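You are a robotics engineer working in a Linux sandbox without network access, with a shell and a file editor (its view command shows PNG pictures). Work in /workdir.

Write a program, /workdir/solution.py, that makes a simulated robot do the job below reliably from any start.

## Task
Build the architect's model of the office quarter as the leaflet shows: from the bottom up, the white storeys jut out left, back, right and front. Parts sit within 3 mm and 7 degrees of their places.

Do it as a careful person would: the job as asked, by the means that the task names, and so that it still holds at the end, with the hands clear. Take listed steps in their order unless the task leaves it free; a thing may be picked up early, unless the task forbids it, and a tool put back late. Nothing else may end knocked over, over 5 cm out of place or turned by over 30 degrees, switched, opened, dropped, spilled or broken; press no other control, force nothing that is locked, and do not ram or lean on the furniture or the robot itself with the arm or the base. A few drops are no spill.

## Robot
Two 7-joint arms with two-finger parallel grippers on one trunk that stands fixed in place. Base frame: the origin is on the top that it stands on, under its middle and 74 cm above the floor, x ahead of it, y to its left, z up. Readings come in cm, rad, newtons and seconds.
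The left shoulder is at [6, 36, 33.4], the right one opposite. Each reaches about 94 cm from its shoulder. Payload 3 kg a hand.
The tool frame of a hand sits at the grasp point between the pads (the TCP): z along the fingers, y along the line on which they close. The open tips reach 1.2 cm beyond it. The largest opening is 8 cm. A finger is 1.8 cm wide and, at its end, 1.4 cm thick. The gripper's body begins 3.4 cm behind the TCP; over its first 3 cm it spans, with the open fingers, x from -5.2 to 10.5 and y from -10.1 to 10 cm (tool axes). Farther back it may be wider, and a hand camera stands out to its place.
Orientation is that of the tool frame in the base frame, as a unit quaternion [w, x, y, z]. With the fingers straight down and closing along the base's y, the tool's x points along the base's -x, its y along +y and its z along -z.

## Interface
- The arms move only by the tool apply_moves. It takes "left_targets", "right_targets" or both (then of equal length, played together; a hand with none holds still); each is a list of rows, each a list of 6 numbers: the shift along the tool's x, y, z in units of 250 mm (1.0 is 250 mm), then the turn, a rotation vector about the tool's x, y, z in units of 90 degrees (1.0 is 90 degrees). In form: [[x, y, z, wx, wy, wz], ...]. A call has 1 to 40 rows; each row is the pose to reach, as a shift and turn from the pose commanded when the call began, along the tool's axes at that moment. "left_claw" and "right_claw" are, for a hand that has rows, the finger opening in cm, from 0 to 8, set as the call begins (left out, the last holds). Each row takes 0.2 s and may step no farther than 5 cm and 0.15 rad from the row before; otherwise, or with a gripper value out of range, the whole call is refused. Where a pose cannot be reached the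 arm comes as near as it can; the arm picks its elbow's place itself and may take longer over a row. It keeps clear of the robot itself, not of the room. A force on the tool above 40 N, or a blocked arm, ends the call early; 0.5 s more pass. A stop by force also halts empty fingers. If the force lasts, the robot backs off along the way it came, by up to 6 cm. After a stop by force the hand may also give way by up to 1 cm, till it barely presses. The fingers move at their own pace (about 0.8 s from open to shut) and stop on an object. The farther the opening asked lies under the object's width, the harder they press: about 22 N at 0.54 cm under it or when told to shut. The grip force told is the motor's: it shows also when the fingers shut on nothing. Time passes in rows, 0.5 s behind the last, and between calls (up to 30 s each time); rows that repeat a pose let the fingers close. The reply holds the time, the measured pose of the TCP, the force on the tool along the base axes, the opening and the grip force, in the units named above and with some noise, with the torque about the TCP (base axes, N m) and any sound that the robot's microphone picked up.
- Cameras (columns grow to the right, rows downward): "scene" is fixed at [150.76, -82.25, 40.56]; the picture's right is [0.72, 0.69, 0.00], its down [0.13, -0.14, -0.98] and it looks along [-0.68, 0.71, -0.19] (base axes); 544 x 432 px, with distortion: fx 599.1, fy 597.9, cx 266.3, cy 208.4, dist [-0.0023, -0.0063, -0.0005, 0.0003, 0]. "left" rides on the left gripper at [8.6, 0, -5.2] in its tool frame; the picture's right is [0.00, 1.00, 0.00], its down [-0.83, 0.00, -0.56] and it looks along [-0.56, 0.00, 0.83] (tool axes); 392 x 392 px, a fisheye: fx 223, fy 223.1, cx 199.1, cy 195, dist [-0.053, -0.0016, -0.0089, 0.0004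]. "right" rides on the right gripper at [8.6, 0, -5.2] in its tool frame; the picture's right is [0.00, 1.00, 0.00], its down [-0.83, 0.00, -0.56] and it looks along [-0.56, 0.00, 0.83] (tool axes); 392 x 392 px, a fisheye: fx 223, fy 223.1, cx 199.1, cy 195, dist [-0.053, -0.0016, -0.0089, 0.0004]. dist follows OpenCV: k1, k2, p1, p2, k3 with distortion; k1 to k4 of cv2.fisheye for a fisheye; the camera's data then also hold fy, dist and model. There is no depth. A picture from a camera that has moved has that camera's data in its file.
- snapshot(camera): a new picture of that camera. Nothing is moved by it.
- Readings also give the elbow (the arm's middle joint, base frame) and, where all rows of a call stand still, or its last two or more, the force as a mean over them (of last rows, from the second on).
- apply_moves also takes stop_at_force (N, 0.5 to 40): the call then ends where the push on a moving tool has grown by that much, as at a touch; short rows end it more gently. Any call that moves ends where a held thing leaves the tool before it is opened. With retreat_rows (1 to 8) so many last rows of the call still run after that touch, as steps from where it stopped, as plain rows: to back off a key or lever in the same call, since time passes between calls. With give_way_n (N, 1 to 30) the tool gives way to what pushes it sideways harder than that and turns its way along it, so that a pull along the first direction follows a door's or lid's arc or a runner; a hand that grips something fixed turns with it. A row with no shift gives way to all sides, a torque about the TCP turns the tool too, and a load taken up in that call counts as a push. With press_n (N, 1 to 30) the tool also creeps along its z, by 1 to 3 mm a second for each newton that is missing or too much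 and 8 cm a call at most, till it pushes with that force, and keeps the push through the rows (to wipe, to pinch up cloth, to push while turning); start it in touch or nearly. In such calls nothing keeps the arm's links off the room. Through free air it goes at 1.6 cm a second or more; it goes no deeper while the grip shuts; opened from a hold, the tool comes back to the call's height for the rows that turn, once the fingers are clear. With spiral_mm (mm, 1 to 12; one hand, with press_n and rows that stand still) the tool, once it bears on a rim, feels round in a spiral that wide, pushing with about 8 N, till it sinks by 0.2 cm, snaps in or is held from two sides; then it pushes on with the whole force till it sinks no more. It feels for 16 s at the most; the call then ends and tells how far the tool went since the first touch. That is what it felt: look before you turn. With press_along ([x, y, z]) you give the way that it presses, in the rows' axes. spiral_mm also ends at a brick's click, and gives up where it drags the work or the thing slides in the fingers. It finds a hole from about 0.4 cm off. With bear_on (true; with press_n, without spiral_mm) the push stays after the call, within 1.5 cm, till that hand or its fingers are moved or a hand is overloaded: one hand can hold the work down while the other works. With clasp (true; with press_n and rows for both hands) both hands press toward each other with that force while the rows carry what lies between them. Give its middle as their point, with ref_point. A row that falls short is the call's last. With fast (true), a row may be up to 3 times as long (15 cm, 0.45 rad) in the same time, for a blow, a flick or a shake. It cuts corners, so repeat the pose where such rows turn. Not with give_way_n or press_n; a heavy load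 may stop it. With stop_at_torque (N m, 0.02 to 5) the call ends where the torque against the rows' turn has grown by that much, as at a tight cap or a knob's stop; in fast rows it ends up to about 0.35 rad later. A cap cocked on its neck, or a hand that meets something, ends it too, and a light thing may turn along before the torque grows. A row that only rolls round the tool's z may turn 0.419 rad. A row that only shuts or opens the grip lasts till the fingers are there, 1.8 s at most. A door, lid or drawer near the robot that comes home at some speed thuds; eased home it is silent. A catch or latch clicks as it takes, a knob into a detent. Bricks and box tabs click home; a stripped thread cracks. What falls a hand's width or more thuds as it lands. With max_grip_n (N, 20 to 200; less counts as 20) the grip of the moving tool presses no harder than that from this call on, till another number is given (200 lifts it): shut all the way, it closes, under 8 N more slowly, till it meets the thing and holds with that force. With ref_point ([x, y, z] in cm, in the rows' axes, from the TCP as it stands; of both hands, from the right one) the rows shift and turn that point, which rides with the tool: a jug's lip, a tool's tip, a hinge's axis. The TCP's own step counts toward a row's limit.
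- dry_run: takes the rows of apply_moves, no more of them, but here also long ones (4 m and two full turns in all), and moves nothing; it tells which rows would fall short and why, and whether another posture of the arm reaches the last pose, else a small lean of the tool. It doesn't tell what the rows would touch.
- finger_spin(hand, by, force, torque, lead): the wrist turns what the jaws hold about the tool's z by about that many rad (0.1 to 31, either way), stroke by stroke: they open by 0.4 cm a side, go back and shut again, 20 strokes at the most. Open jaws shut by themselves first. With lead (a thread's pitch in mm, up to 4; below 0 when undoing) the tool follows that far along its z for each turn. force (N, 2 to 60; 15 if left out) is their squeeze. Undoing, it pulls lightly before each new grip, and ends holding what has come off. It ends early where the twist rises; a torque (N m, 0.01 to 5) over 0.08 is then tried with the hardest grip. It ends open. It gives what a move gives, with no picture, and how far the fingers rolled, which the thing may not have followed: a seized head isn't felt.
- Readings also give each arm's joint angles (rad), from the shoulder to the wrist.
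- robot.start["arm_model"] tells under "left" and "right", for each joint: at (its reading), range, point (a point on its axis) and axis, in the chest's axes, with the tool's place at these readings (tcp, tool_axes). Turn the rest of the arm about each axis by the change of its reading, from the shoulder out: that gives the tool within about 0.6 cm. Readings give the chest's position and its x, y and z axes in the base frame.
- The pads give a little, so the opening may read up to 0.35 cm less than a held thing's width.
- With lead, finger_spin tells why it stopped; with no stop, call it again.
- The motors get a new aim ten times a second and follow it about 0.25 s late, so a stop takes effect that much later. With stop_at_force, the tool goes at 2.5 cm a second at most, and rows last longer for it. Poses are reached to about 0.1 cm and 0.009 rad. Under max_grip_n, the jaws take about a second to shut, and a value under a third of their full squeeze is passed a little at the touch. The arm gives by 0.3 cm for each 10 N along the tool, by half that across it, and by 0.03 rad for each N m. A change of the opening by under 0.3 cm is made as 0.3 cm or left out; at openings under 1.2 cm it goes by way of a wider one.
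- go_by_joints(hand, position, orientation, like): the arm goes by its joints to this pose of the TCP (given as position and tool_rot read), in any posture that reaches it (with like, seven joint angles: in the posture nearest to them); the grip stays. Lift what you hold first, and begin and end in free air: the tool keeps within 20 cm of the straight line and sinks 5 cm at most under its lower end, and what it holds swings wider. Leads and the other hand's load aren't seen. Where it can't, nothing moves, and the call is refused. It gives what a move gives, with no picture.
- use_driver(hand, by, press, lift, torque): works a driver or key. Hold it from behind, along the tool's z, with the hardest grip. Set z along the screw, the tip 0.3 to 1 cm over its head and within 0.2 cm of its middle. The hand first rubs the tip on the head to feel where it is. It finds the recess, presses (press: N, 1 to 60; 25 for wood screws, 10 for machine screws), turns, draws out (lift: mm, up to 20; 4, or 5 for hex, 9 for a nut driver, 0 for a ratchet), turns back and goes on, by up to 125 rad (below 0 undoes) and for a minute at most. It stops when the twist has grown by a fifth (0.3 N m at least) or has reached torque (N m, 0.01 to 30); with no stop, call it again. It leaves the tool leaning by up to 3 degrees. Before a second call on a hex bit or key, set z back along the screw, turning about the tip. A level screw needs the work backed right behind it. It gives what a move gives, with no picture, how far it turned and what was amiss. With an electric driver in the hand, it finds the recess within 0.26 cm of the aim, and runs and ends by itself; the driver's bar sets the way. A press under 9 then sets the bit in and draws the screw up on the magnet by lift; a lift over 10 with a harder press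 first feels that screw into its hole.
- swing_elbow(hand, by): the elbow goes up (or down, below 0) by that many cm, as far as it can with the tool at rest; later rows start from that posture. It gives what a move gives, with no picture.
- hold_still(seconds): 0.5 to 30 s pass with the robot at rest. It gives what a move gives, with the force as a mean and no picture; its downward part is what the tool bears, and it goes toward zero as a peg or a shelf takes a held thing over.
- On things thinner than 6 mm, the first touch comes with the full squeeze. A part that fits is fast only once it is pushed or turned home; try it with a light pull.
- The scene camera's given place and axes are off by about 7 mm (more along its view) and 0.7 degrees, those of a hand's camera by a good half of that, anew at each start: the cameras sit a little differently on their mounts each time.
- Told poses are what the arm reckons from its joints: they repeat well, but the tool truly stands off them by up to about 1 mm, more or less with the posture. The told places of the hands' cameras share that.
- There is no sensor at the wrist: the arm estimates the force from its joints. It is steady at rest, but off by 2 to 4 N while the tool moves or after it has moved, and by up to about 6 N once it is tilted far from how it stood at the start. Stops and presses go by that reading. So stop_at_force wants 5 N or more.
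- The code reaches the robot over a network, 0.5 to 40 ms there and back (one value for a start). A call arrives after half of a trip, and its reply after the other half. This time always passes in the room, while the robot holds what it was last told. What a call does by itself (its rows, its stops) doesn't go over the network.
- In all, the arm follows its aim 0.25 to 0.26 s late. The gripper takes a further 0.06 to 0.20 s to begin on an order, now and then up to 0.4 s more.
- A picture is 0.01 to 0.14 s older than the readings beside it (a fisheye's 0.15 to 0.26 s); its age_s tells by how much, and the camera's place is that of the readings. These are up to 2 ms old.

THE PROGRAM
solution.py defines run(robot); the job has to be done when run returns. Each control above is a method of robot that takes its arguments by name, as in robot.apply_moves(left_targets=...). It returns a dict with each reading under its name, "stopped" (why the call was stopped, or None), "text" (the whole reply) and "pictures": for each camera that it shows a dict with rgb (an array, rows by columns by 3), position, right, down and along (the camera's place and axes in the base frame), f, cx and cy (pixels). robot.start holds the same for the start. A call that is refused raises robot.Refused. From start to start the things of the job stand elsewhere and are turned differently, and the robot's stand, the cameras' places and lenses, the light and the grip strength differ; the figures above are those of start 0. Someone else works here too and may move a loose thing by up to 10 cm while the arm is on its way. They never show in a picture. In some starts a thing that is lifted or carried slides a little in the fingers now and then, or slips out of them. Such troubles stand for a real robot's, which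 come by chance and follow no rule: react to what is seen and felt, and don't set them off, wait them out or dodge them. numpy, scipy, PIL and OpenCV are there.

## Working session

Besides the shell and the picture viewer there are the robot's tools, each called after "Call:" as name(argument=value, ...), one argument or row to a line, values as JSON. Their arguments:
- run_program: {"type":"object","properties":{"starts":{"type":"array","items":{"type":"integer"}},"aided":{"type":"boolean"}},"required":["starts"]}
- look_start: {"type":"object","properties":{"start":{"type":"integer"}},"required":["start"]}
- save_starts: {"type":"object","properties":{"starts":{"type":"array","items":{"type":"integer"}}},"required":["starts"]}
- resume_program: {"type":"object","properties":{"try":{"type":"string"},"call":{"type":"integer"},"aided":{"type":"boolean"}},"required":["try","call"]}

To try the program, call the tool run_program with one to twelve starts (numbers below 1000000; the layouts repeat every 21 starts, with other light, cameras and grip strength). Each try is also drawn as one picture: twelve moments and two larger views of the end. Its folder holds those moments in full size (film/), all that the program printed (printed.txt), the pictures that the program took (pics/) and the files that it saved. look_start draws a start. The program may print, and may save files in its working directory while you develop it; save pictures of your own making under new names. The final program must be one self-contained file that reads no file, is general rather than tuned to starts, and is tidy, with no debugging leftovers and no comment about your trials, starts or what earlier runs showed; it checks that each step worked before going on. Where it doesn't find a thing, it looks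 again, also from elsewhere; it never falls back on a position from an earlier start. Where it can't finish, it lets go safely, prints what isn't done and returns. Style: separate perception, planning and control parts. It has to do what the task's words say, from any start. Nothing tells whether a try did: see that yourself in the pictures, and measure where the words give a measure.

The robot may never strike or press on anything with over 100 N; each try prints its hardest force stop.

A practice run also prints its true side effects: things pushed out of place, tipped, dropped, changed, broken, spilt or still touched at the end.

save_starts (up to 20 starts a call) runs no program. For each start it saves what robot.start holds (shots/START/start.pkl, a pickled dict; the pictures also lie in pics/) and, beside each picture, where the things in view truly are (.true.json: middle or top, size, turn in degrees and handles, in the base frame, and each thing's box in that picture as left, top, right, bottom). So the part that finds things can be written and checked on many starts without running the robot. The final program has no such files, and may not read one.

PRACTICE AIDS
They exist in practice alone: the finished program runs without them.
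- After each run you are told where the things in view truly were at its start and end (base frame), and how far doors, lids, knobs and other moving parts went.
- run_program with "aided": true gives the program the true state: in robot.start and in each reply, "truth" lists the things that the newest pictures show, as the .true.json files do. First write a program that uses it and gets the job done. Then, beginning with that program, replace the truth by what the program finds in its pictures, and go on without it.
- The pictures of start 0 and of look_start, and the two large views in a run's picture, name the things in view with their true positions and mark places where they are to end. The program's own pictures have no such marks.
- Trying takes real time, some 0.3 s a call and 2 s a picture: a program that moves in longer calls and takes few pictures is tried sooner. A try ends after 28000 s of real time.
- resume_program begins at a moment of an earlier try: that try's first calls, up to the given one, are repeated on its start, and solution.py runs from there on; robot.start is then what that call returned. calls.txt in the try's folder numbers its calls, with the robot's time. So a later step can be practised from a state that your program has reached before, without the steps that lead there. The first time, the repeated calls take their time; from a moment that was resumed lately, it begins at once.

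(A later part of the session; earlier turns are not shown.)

View /tmp/a.png

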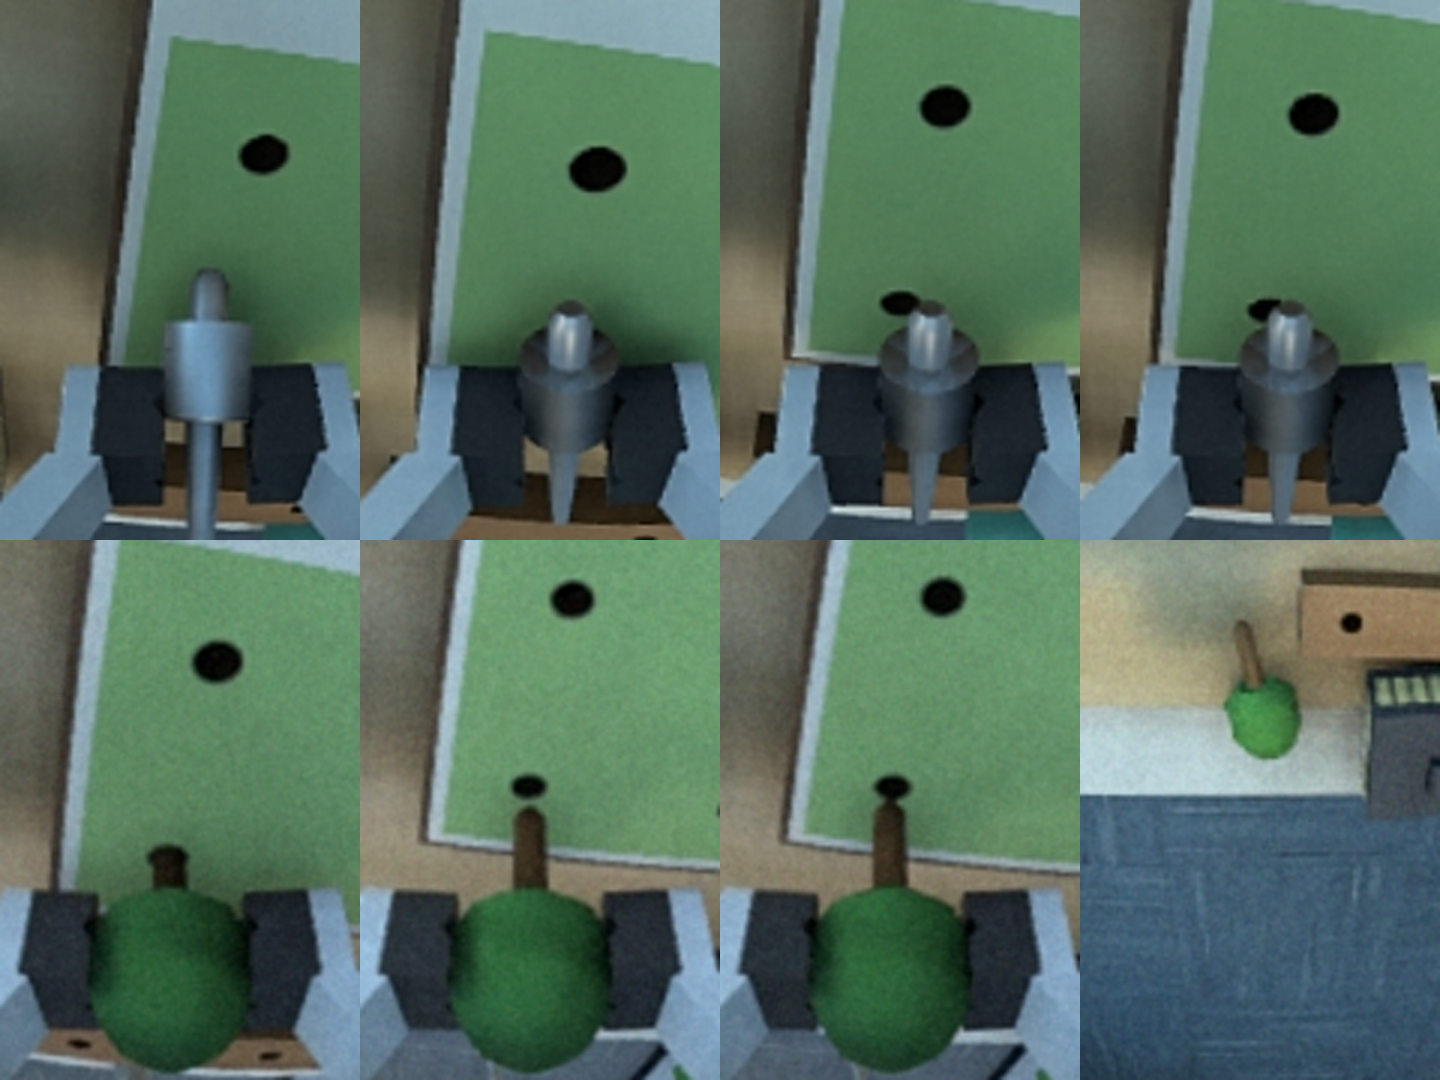

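```bash
cd /workdir && ls && wc -l src/* && cat src/1_geometry.py src/2_kit.py
```

```text
dev
layouts.txt
pics
runs
shots
solution.py
src
start0
   191 src/1_geometry.py
   385 src/2_kit.py
   692 src/3_perception.py
   485 src/4_planning.py
   105 src/5_control.py
   421 src/6_job.py
  2279 total
"""Builds the architect's model of the office quarter with two arms.

Lengths are in cm, poses are 4x4 matrices in the robot's base frame. The file has six parts:
geometry, the kit (shapes and the leaflet's steps), perception, planning, control and the job.
"""
import itertools
from collections import namedtuple
from functools import cached_property, lru_cache

import cv2
import numpy as np
from scipy.spatial import ConvexHull
from scipy.spatial.distance import cdist
from scipy.spatial.transform import Rotation

# ======================================================================================
# Geometry
# ======================================================================================

EX, EY, EZ = np.eye(3)


def unit(v):
    v = np.asarray(v, float)
    return v / (np.linalg.norm(v, axis=-1, keepdims=True) + 1e-12)


def turn(axis, degrees):
    return Rotation.from_rotvec(unit(axis) * np.radians(degrees)).as_matrix()


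def pose(position=(0, 0, 0), rotation=np.eye(3)):
    result = np.eye(4)
    result[:3, :3], result[:3, 3] = rotation, position
    return result


def inverse(frame):
    return pose(-frame[:3, :3].T @ frame[:3, 3], frame[:3, :3].T)


def transform(frame, points):
    return np.asarray(points, float) @ frame[:3, :3].T + frame[:3, 3]


def shifted(frame, shift):
    return pose(frame[:3, 3] + shift, frame[:3, :3])


def raised(frame, height):
    return shifted(frame, EZ * height)


def backed(tool, distance):
    """The tool's pose drawn back along its fingers."""
    return shifted(tool, -distance * tool[:3, 2])


def twisted(frame, twist, centre):
    """The frame shifted by twist[:3] and turned about centre by the rotation vector twist[3:]."""
    rotation = Rotation.from_rotvec(twist[3:]).as_matrix()
    return pose(centre + twist[:3] + rotation @ (frame[:3, 3] - centre), rotation @ frame[:3, :3])


def twist_between(start, end, point=(0, 0, 0)):
    """Shift of a point that rides with the frame, and the frame's rotation vector."""
    spin = Rotation.from_matrix(end[:3, :3] @ start[:3, :3].T).as_rotvec()
    return np.r_[transform(end, point) - transform(start, point), spin]


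def degrees_between(a, b):
    return np.degrees(np.arccos(np.clip(np.sum(unit(a) * unit(b), axis=-1), -1, 1)))


def rotation_onto(a, b):
    """The smallest rotation that takes direction a to direction b."""
    axis = np.cross(a, b)
    if np.linalg.norm(axis) < 1e-9:
        axis = np.cross(a, EX if abs(a[0]) < 0.9 else EY)
    return turn(axis, degrees_between(a, b))


def heading(direction):
    return np.degrees(np.arctan2(direction[..., 1], direction[..., 0]))


def wrapped_degrees(angle):
    return (angle + 180) % 360 - 180


def yaws(step, start=0.0, end=360.0):
    return np.array([turn(EZ, yaw) for yaw in np.arange(start, end, step)])


def grid(middle, reach, step):
    """Points on a level square, or rectangle, about a middle."""
    xs, ys = (np.arange(-int(half / step + 0.5), int(half / step + 0.5) + 1) * step for half in np.broadcast_to(reach, 2))
    return np.array([(x, y, 0) for x in xs for y in ys]) + middle


def block_of_points(middle, reach, top):
    """Points that fill the space over a level square, or rectangle, up to a height."""
    return np.vstack([grid((*middle[:2], z), reach, 0.75) for z in np.arange(0.9, top, 0.9)])


class Solid:
    """A convex body, as the half spaces normals . p + offsets <= 0."""

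    def __init__(self, corners, planes=None):
        self.corners = np.asarray(corners, float)
        if planes is None:
            planes = np.unique(ConvexHull(self.corners).equations.round(5), axis=0)
        self.normals, self.offsets = planes[:, :3], planes[:, 3]
        self.centre = (self.corners.min(0) + self.corners.max(0)) / 2
        self.radius = np.linalg.norm(self.corners - self.centre, axis=1).max()

    @classmethod
    def box(cls, low, high):
        planes = np.c_[np.r_[np.eye(3), -np.eye(3)], np.r_[-np.asarray(high, float), low]]
        return cls(list(itertools.product(*zip(low, high))), planes)

    @classmethod
    def lathe(cls, profile, sides=16):
        angles = np.arange(sides) * 2 * np.pi / sides
        return cls([(r * np.cos(a), r * np.sin(a), z) for r, z in profile for a in angles])

    def placed(self, frame):
        normals = self.normals @ frame[:3, :3].T
        return Solid(transform(frame, self.corners), np.c_[normals, self.offsets - normals @ frame[:3, 3]])

    def distance(self, points):
        """A lower bound of each point's distance from the body, negative inside."""
        return (points @ self.normals.T + self.offsets).max(-1)

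    def hides(self, eye, points, shrink=0.04):
        """Which of the points the body hides from the eye."""
        rays = points - eye
        along = np.clip(rays @ (self.centre - eye) / np.sum(rays * rays, 1), 0, 1)
        hidden = np.linalg.norm(eye + along[:, None] * rays - self.centre, axis=1) < self.radius
        if hidden.any():
            rate = rays[hidden] @ self.normals.T
            rate[np.abs(rate) < 1e-9] = 1e-9
            crossing = -(self.normals @ eye + self.offsets + shrink) / rate
            enter = np.where(rate < 0, crossing, 0).max(1).clip(0)
            leave = np.where(rate > 0, crossing, 1).min(1).clip(None, 1)
            hidden[hidden] = enter < leave
        return hidden

    def skin(self, spacing):
        """Points along the edges of the body and across its faces."""
        edges = {tuple(sorted(pair)) for face in ConvexHull(self.corners).simplices for pair in itertools.combinations(face, 2)}
        return np.vstack([np.linspace(start, end, 2 + int(np.linalg.norm(end - start) / spacing))
                          for start, end in self.corners[sorted(edges)]])


class Body:
    """Some solids, with points on their skin."""

    def __init__(self, solids, skin=np.zeros((0, 3))):
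        self.solids, self.skin = solids, skin
        self.centres = np.array([solid.centre for solid in solids]).reshape(-1, 3)
        self.radii = np.array([solid.radius for solid in solids])

    @classmethod
    def wrapped(cls, solids, spacing):
        return cls(solids, np.unique(np.vstack([solid.skin(spacing) for solid in solids]).round(2), axis=0))

    @classmethod
    def joined(cls, bodies):
        return cls([solid for body in bodies for solid in body.solids], np.vstack([body.skin for body in bodies]))

    def placed(self, frame):
        return Body([solid.placed(frame) for solid in self.solids], transform(frame, self.skin))

    def distances(self, points, most=2.0):
        """Each point's distance from the solids, negative inside of them, up to a most."""
        result = np.full(len(points), most)
        near = cdist(self.centres, points) < self.radii[:, None] + most
        for index in np.flatnonzero(near.any(1)):
            result[near[index]] = np.minimum(result[near[index]], self.solids[index].distance(points[near[index]]))
        return result

    def gap(self, other, frame):
        """The distance to another body that stands at a frame."""
        return min(self.distances(transform(frame, other.skin)).min(initial=2.0),
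                   other.distances(transform(inverse(frame), self.skin)).min(initial=2.0))


TABLE = Body([Solid.box((-200, -200, -20), (200, 200, 0))])


# ======================================================================================
# The kit: shapes of the parts and the leaflet's steps
# ======================================================================================

# Paints as (brightness, warmth, greenness) against the plinth's grey, see colour_tones().
PAINTS = {
    "grey": (0.0, 0.0, 0.0), "river": (-0.29, -0.31, 0.07), "lawn": (-0.31, 0.09, 0.275),
    "plot": (-0.26, -0.02, 0.0), "clay": (-0.29, 0.175, -0.05), "sand": (-0.2, 0.06, 0.03),
    "hole": (-1.8, 0.1, 0.0), "walnut": (-1.2, 0.2, -0.02), "board": (-0.35, 0.15, 0.026),
    "rack": (-0.7, 0.25, 0.02), "paper": (-0.25, 0.075, 0.0), "white": (-0.1, -0.01, 0.0),
    "glass": (-1.0, -0.13, 0.02), "slate": (-1.05, -0.055, -0.034), "lit": (-0.8, 0.3, 0.1),
    "orange": (-0.9, 0.45, -0.11), "pane": (-0.6, 0.1, 0.0), "navy": (-0.95, -0.35, -0.09),
    "cream": (-0.35, 0.085, 0.046), "teal": (-0.8, -0.28, 0.31), "red": (-1.1, 0.46, -0.4),
    "green": (-0.85, 0.07, 0.39), "leaf": (-0.95, 0.04, 0.51), "yellow": (-0.65, 0.49, 0.33),
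    "bark": (-1.0, 0.25, 0.0), "steel": (-0.4, 0.0, -0.01),
    "mirror": (-0.5, 0.05, 0.005), "plan": (-0.8, 0.08, 0.06), "cell": (-1.1, -0.48, -0.11), "wire": (-0.35, -0.18, -0.04),
}
PAINT_INDEX = {name: index for index, name in enumerate(PAINTS)}
UNKNOWN_PAINT = -1

# A place to pinch a part. For a round part closing is None: any direction across its axis.
# The pads' middles may stay short of the point by each of the setbacks.
Grip = namedtuple("Grip", "point closing width cost setbacks")


class Shape:
    """A rigid thing: convex solids, edges and outlines to look for, painted spots and grips.

    Each edge sample holds, for the two faces that meet there, the normal, the paint and a vector
    across the face to its next feature.
    """

    def __init__(self, name, symmetry=1, spacing=0.4):
        self.name, self.symmetry, self.spacing = name, symmetry, spacing
        self.solids, self.outlines, self.grips, self.skin_rows = [], [], [], []
        self.edge_rows, self.spot_rows = [], []

    @property
    def is_round(self):
        return self.symmetry == 0

    @property
    def is_peg(self):
        return self.is_round and bool(np.ptp(self.corners[:, 2]) > np.ptp(self.corners[:, 0]))

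    def along(self, start, end, margin=0.25):
        length = np.linalg.norm(np.subtract(end, start))
        count = max(1, int(round((length - 2 * margin) / self.spacing)))
        steps = (margin + (np.arange(count) + 0.5) / count * (length - 2 * margin)) / length
        return np.asarray(start) + steps[:, None] * np.subtract(end, start)

    def add_edge(self, points, tangent, normals, across, paints, weight=1.0):
        paints = [PAINT_INDEX[paint] for paint in paints]
        self.edge_rows += [(point, tangent, normals, across, paints, weight) for point in points]

    def add_spots(self, points, normal, paint):
        self.spot_rows += [(point, normal, PAINT_INDEX[paint]) for point in points]

    def add_box(self, low, high, paint, glazed=0.0, spots=True):
        """A box. Up to the height that is glazed, only a narrow rim of its sides has the paint."""
        low, high = np.array(low, float), np.array(high, float)
        self.solids.append(Solid.box(low, high))
        size, axes = high - low, np.eye(3)
        for (a, b), side_a, side_b in itertools.product([(0, 1), (0, 2), (1, 2)], (-1, 1), (-1, 1)):
            run = 3 - a - b
            start = low.copy()
            start[a], start[b] = (low, high)[side_a > 0][a], (low, high)[side_b > 0][b]
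            for point in self.along(start, start + axes[run] * size[run], min(0.25, size[run] / 4)):
                rim = 0.28 if glazed and point[2] <= glazed else np.inf
                across = [-side_b * axes[b] * min(rim, size[b]), -side_a * axes[a] * min(rim if b < 2 else np.inf, size[a])]
                self.add_edge([point], axes[run], [side_a * axes[a], side_b * axes[b]], across, [paint, paint])
        for axis, side in itertools.product(range(3 if spots else 0), (-1, 1)):
            shares = [(np.arange(n) + 0.5) / n for n in np.clip(np.round(size / 1.1), 1, 6)]
            shares[axis] = [float(side > 0)]
            points = low + size * list(itertools.product(*shares))
            self.add_spots(points[(axis == 2) | (points[:, 2] > glazed)], side * axes[axis], paint)

    def add_round(self, profile, paint, weight=1.0, sides=32):
        """A convex body of revolution about z, from (radius, height) pairs."""
        self.solids.append(Solid.lathe(profile))
        self.outlines.append((Solid.lathe(profile, sides).corners, PAINT_INDEX[paint], weight))
        closed = [(0, profile[0][1])] + list(profile) + [(0, profile[-1][1])]
        for (r0, z0), (r1, z1) in zip(closed, closed[1:]):
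            self.skin_rows += [(r0, 0, z) for z in np.arange(z0, z1, 0.5)]
            radius = (r0 + r1) / 2 if z0 != z1 else 0.7 * max(r0, r1)
            count = int(round(2 * np.pi * radius * np.hypot(r1 - r0, z1 - z0) / 0.35))
            for angle in np.arange(min(count, 20)) * 2 * np.pi / max(1, min(count, 20)):
                out = np.array([np.cos(angle), np.sin(angle), 0])
                self.add_spots([out * radius + EZ * (z0 + z1) / 2], unit(out * (z1 - z0) + EZ * (r0 - r1)), paint)

    def ring(self, centre, radius):
        count = max(8, int(round(2 * np.pi * radius / self.spacing)))
        for angle in np.arange(count) * 2 * np.pi / count:
            out = np.array([np.cos(angle), np.sin(angle), 0])
            yield np.asarray(centre) + radius * out, out, np.cross(EZ, out)

    def add_rim(self, radius, height, top, side):
        """The sharp edge between a round body's top and its side."""
        for point, out, tangent in self.ring((0, 0, height), radius):
            self.add_edge([point], tangent, [EZ, out], [-0.6 * radius * out, -0.6 * EZ], [top, side], 0.7)

    def add_disc(self, centre, radius, paint, ground, normal=EZ):
        for point, out, tangent in self.ring(centre, radius):
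            self.add_edge([point], tangent, [normal, normal], [-2 * radius * out, out], [paint, ground])

    def add_panel(self, centre, half_a, half_b, paint, ground, ends=True):
        """A painted rectangle that faces along half_a x half_b."""
        centre, half_a, half_b = (np.array(v, float) for v in (centre, half_a, half_b))
        normal = unit(np.cross(half_a, half_b))
        for run, out in [(half_a, half_b), (half_a, -half_b), (half_b, half_a), (half_b, -half_a)][:4 if ends else 2]:
            points = self.along(centre + out - run, centre + out + run, min(0.25, np.linalg.norm(run) / 2))
            self.add_edge(points, unit(run), [normal, normal], [-2 * out, unit(out)], [paint, ground])

    def add_windows(self, middle, half, height, rows, paint, wall):
        """Rows of windows round the four sides of a box, up to a height."""
        pitch = (height - 0.16) / rows
        for row, out in itertools.product(range(rows), (EX, EY, -EX, -EY)):
            centre = middle + out * (*half, 0) + EZ * (0.08 + (row + 0.475) * pitch)
            self.add_panel(centre, np.cross(EZ, out) * (half[0] - 0.19, half[1] - 0.19, 0), EZ * 0.285 * pitch, paint, wall)

    def add_stud(self, centre, half, paint, weight=0.5):
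        """A chamfered stud; half is its radius, or its half length and half width."""
        layers = [(0, 0), (0, STUD_HEIGHT - 0.18), (0.18, STUD_HEIGHT)]
        if np.isscalar(half):
            corners = Solid.lathe([(half - inset, z) for inset, z in layers]).corners
        else:
            corners = np.array([(sx * (half[0] - inset), sy * (half[1] - inset), z)
                                for inset, z in layers for sx in (-1, 1) for sy in (-1, 1)])
        self.solids.append(Solid(corners + centre))
        self.outlines.append((corners + centre, PAINT_INDEX[paint], weight))

    def add_socket(self, half, paint):
        if np.isscalar(half):
            self.add_disc((0, 0, 0), half, paint, paint, -EZ)
        else:
            self.add_panel((0, 0, 0), EY * half[1], EX * half[0], paint, paint)

    def buried(self, points, depth):
        return np.any([solid.distance(points) < -depth for solid in self.solids], axis=0)

    def finish(self, main_paint=None):
        """Packs the samples into arrays, without those at the joints between solids."""
        columns = [np.array(column) for column in zip(*self.edge_rows)] or \
            [np.zeros((0,) + size, kind) for size, kind in
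             [((3,), float), ((3,), float), ((2, 3), float), ((2, 3), float), ((2,), int), ((), float)]]
        points, _, normals, across = columns[:4]
        joint = np.zeros(len(points), bool)
        for face in range(2):
            joint |= self.buried(points + 0.05 * normals[:, face] + 0.05 * unit(across[:, face]), 0.01)
        self.edge_points, self.edge_tangents, self.edge_normals, self.edge_across, self.edge_paints, \
            self.edge_weights = (column[~joint] for column in columns)
        points, normals, paints = (np.array(column) for column in zip(*self.spot_rows))
        free = ~self.buried(points + 0.05 * normals, 0.0)
        self.spot_points, self.spot_normals, self.spot_paints = points[free], normals[free], paints[free]
        self.corners = np.vstack([solid.corners for solid in self.solids])
        self.centre = (self.corners.min(0) + self.corners.max(0)) / 2
        self.radius = np.linalg.norm(self.corners - self.centre, axis=1).max()
        self.anchor = self.solids[0].centre
        self.main_paint = PAINT_INDEX.get(main_paint, np.bincount(self.spot_paints).argmax())
        self.skin = np.vstack([self.corners, self.edge_points[::2], *self.skin_rows])
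        return self

    @cached_property
    def body(self):
        return Body(self.solids, self.skin)

    @cached_property
    def symmetries(self):
        """The turns about its own z that leave the shape as it is."""
        return np.array([pose(rotation=rotation) for rotation in yaws(360 / (self.symmetry or 24))])


STUD_HEIGHT = 0.7
STUD, LONG_STUD = (0.75, 0.75), (2.5, 0.75)
BOARD_TOP, RACK_TOP, PLINTH_TOP = 0.9, 2.4, 1.8
TOWER_SITE, WING_SITE, HALL_SITE, BRIDGE_SITE = (-6.0, 3.5), (6.8, 6.0), (7.8, -5.5), (0.0, -5.0)
TREE_SITES = [(7.0, 0.4), (-10.0, -7.4), (-10.0, -3.4), (-5.8, -7.4)]
PEG_RADIUS, HOLE_RADIUS = 0.27, 0.3
TREE_DEPTH, BRIDGE_DEPTH, SPIRE_DEPTH = 1.1, 0.8, 0.9
LEAFLET_LEAN, LEAFLET_FOOT = turn(EX, -30), 0.68


def make_block(name, size, paint, symmetry, stud=STUD, socket=STUD, windows=None, jut=0.0):
    """A block with its socket at the origin; it juts out along x by so much more than the other way.

    Its windows are given as the height that they fill, the number of rows and their paint.
    """
    shape = Shape(name, symmetry)
    half = np.array(size[:2]) / 2
    low, high = (jut / 2 - half[0], -half[1], 0), (jut / 2 + half[0], half[1], size[2])
    shape.add_box(low, high, paint, glazed=windows[0] if windows else 0)
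    if windows:
        shape.add_windows((jut / 2, 0, 0), half, *windows, paint)
    shape.add_socket(np.add(socket, 0.07), paint)
    if stud:
        shape.add_stud((0, 0, size[2]), stud, paint)
    for axis, closing in enumerate(np.eye(3)):
        offsets = [[0] if other in (axis, 2) else [step for step in (0, -1.2, 1.2, -2.4, 2.4) if abs(step) < half[other] - 0.4]
                   for other in range(3)]
        shape.grips += [Grip(shape.solids[0].centre + offset, closing, size[axis], 0.4 * np.linalg.norm(offset) + (axis == 2), (0, 0.4, 0.8))
                        for offset in itertools.product(*offsets) if size[axis] < 7]
    return shape


def make_storey():
    return make_block("storey", (7.6, 5, 2.4), "white", 1, windows=(2.4, 2, "glass"), jut=2.6).finish()


def make_lobby():
    return make_block("lobby block", (5.6, 5.6, 2.2), "slate", 4, windows=(2.2, 1, "lit")).finish()


def make_garden():
    return make_block("roof garden", (5, 5, 1.6), "green", 4).finish()


def make_top():
    shape = make_block("tower top", (3.4, 3.4, 2.4), "yellow", 4, stud=None, windows=(1.2, 1, "glass"))
    shape.add_disc((0, 0, 2.4), HOLE_RADIUS, "hole", "yellow")
    return shape.finish()


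def make_wing():
    return make_block("wing floor", (9, 4.4, 2), "orange", 2, LONG_STUD, LONG_STUD, (2, 2, "pane")).finish()


def make_roof():
    shape = make_block("solar roof", (9, 4.4, 1.5), "navy", 2, None, LONG_STUD)
    shape.spot_rows = [(point, normal, paint) for point, normal, paint in shape.spot_rows if normal[2] < 1]
    shape.add_panel((0, 0, 1.5), EX * 4.0, EY * 0.17, "wire", "cell", ends=False)
    shape.add_spots([(1.04 * (cell - 3.5), y, 1.5) for cell in range(8) for y in (-0.9, 0.9)], EZ, "cell")
    shape.add_spots([(1.04 * line, 0, 1.5) for line in range(-3, 4)], EZ, "wire")
    return shape.finish("navy")


def make_hall():
    shape = Shape("round hall", 0)
    shape.add_round([(2.5, 0), (2.5, 2.2)], "cream")
    shape.add_rim(2.5, 2.2, "cream", "cream")
    shape.add_stud((0, 0, 2.2), 0.75, "cream")
    shape.add_socket(0.82, "cream")
    shape.grips = [Grip((0, 0, 1.1), None, 5.0, 0, (0, 0.4, 0.8))]
    return shape.finish()


def make_dome():
    shape = Shape("dome", 0)
    shape.add_round([(2.5, 0), (2.5, 0.9), (2.45, 1.35), (2.28, 1.85), (1.94, 2.32), (1.44, 2.68), (0.78, 2.92),
                     (0.05, 3.0)], "teal")
    shape.add_socket(0.82, "teal")
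    shape.grips = [Grip((0, 0, 0.75), None, 5.0, 0, (0, 0.4, 0.6))]
    return shape.finish()


def make_bridge():
    shape = Shape("footbridge", 2, 0.3)
    shape.add_box((-3.6, -1, 2.0), (3.6, 1, 2.8), "red")
    for side in (-1, 1):
        shape.add_box((side * 2.6 - 0.6, -1, 0.15), (side * 2.6 + 0.6, 1, 2.0), "red")
        shape.solids.append(Solid.box((side * 2.6 - 0.45, -0.85, 0), (side * 2.6 + 0.45, 0.85, 0.15)))
        shape.add_box((-3.6, side * 0.9 - 0.1, 2.8), (3.6, side * 0.9 + 0.1, 3.3), "red")
        shape.grips += [Grip((side * 1.3, 0, 2.5), EY, 2.0, 0.6, (0, 0.4)), Grip((side * 2.6, 0, 2.3), EY, 2.0, 1.2, (0, 0.4)),
                        Grip((side * 2.6, 0, 1.65), EZ, 3.3, 2.0, (0, 0.2)), Grip((side * 0.7, 0, 2.65), EZ, 1.3, 2.0, (0, 0.2))]
    shape.grips += [Grip((0, 0, 2.5), EY, 2.0, 0, (0, 0.4)), Grip((0, 0, 2.5), EX, 7.2, 2.0, (0, 0.2, 0.4))]
    return shape.finish()


def make_tree():
    shape = Shape("tree", 0, 0.25)
    shape.add_round([(0.5, 2.2), (1.0, 2.55), (1.15, 3.2), (1.15, 3.7), (1.02, 4.3), (0.65, 4.8), (0.05, 5.0)], "leaf")
    shape.add_round([(0.17, 0), (PEG_RADIUS, 0.12), (PEG_RADIUS, 2.2)], "bark")
    shape.grips = [Grip((0, 0, 3.45), None, 2.3, 0, (0, 0.4)), Grip((0, 0, 0.95), None, 0.54, 1.0, (0, 0.45)),
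                   Grip((0, 0, 0.4), None, 0.54, 2.0, (0, 0.45))]
    return shape.finish()


def make_spire():
    shape = Shape("spire", 0, 0.25)
    shape.add_round([(0.7, 0.9), (0.7, 2.3)], "mirror")
    shape.add_round([(0.17, 0), (PEG_RADIUS, 0.12), (PEG_RADIUS, 0.9)], "mirror")
    shape.add_round([(PEG_RADIUS, 2.3), (0.16, 5.6)], "mirror")
    shape.add_rim(0.7, 2.3, "steel", "mirror")
    shape.add_spots([point for point, _, _ in shape.ring((0, 0, 2.3), 0.48)], EZ, "steel")
    shape.grips = [Grip((0, 0, 1.9), None, 1.4, 0, (0, 0.45)), Grip((0, 0, 2.15), None, 1.4, 0.5, (0, 0.45)),
                   Grip((0, 0, -0.2), None, 0.54, 2.0, (0, 0.45))]
    return shape.finish("steel")


def make_plinth():
    shape = Shape("plinth", 1, 0.7)
    shape.solids.append(Solid.box((-12, -9.5, 0), (12, 9.5, PLINTH_TOP)))

    def paint(x, y, half_x, half_y, name, ground="grey", ends=True):
        shape.add_panel((x, y, PLINTH_TOP), EY * half_y, -EX * half_x, name, ground, ends)
        spots = [(x + a * half_x, y + b * half_y, PLINTH_TOP) for a in (-0.7, 0.7) for b in (-0.7, -0.2, 0.2, 0.7)]
        shape.add_spots(spots, EZ, name)

    shape.add_panel((0, 0, PLINTH_TOP), EX * 11.85, EY * 9.35, "grey", "walnut")
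    paint(0, 0, 1.2, 9.35, "river", ends=False)
    paint(*TOWER_SITE, 3.0, 3.0, "plot")
    paint(*WING_SITE, 4.6, 2.3, "clay")
    paint(6.75, 0.4, 4.75, 1.8, "lawn")
    paint(-7.75, -5.4, 3.75, 3.6, "lawn")
    for side in (-1, 1):
        shape.add_panel((2.6 * side, BRIDGE_SITE[1], PLINTH_TOP), EX * 0.65, EY * 1.05, "hole", "grey")
    shape.add_disc((*HALL_SITE, PLINTH_TOP), 2.6, "sand", "grey")
    for site in TREE_SITES:
        shape.add_disc((*site, PLINTH_TOP), HOLE_RADIUS, "hole", "lawn")
    shape.add_spots([(x, y, PLINTH_TOP) for x, y in [(-10.5, 8), (-6, 8), (-2, 8), (-10.5, 3), (-2, 3), (-10.5, -0.5),
                                                     (-2.5, -1), (-2.5, -8), (3, -8), (3.5, -2.5), (11, -8.5)]], EZ, "grey")
    for site, half in [(TOWER_SITE, STUD), (WING_SITE, LONG_STUD), (HALL_SITE, 0.75)]:
        shape.add_stud((*site, PLINTH_TOP), half, "plot", 0.2)
    return shape.finish()


def make_board():
    """The board that the kit lies on, with the rack for the trees and the spire."""
    shape = Shape("board", 1, 1.2)
    shape.add_box((-36.55, -15.95, 0), (36.75, 15.95, BOARD_TOP), "board")
    shape.spacing = 0.6
    shape.add_box((-12.05, -13.2, BOARD_TOP), (12.95, -10.8, RACK_TOP), "rack")
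    holes = 5.5 * np.arange(5) - 10.55
    for x in holes:
        shape.add_disc((x, -12, RACK_TOP), HOLE_RADIUS, "hole", "rack")
    shape.finish()
    shape.solids[1:] = [Solid.box((-12.05, y - 0.42, 0), (12.95, y + 0.42, RACK_TOP)) for y in (-12.78, -11.22)]
    shape.solids += [Solid.box((x0, -13.2, 0), (x1, -10.8, RACK_TOP))
                     for x0, x1 in zip([-12.05, *holes + 0.36], [*holes - 0.36, 12.95])]
    return shape


def make_leaflet():
    """The leaflet on its stand, with its origin in the middle of its lower edge and z up its page."""
    shape = Shape("leaflet", 1, 1.2)
    shape.add_box((-21, 0, 0), (21, 0.4, 29.7), "paper", spots=False)
    shape.add_spots([(x, 0, z) for x in np.linspace(-20, 20, 9) for z in (0.6, 1.2)], -EY, "paper")
    shape.add_spots([(x, 0, z) for x in (-20.3, 20.3) for z in np.linspace(3, 24, 8)], -EY, "paper")
    shape.add_panel((12.08, 0, 4.45), EX * 4.38, EZ * 3.45, "plan", "paper")
    for x, z, paint in [(14, 6.6, "navy"), (15.3, 6.6, "navy"), (14.9, 2.4, "teal"), (8.5, 2.4, "green"), (9.8, 2.8, "green")]:
        shape.add_spots([(x, 0, z)] * 2, -EY, paint)
    shape.finish()
    shape.anchor = np.zeros(3)
    page = shape.corners @ LEAFLET_LEAN.T
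    shape.solids = [Solid(np.r_[page, page * (1, 1, 0) - EZ * LEAFLET_FOOT] @ LEAFLET_LEAN)]
    return shape


BOARD, LEAFLET = make_board(), make_leaflet()
PLINTH, WING, ROOF, HALL, DOME = make_plinth(), make_wing(), make_roof(), make_hall(), make_dome()
BRIDGE, TREE, LOBBY, STOREY = make_bridge(), make_tree(), make_lobby(), make_storey()
GARDEN, TOP, SPIRE = make_garden(), make_top(), make_spire()

# A step of the leaflet: the part's place in the plinth's frame (x to the right, y to the back),
# the index of the step whose part carries it, and how far it sinks over a stud or into a hole.
Step = namedtuple("Step", "name shape place carrier depth")


def leaflet_steps():
    steps = []

    def stack(site, layers):
        height, carrier = PLINTH_TOP, None
        for name, shape, yaw in layers:
            depth = {TREE: TREE_DEPTH, BRIDGE: BRIDGE_DEPTH, SPIRE: SPIRE_DEPTH}.get(shape)
            steps.append(Step(name, shape, pose((*site, height - (depth or 0)), turn(EZ, yaw)), carrier, depth or STUD_HEIGHT))
            height, carrier = height + shape.solids[0].corners[:, 2].max(), len(steps) - 1

    stack(WING_SITE, [("lower wing floor", WING, 0), ("upper wing floor", WING, 0), ("solar roof", ROOF, 0)])
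    stack(HALL_SITE, [("round hall", HALL, 0), ("dome", DOME, 0)])
    stack(BRIDGE_SITE, [("footbridge", BRIDGE, 0)])
    for number, site in enumerate(TREE_SITES, 1):
        stack(site, [(f"tree {number}", TREE, 0)])
    stack(TOWER_SITE, [("lobby block", LOBBY, 0), ("storey jutting left", STOREY, 180), ("storey jutting back", STOREY, 90),
                       ("storey jutting right", STOREY, 0), ("storey jutting front", STOREY, -90),
                       ("roof garden", GARDEN, 0), ("tower top", TOP, 0), ("spire", SPIRE, 0)])
    return steps


STEPS = leaflet_steps()

# The parts by kind, from the plainest to tell apart to the hardest.
KIT = {shape: sum(step.shape is shape for step in STEPS)
       for shape in (WING, ROOF, DOME, BRIDGE, TOP, GARDEN, TREE, LOBBY, HALL, STOREY, SPIRE)}
```

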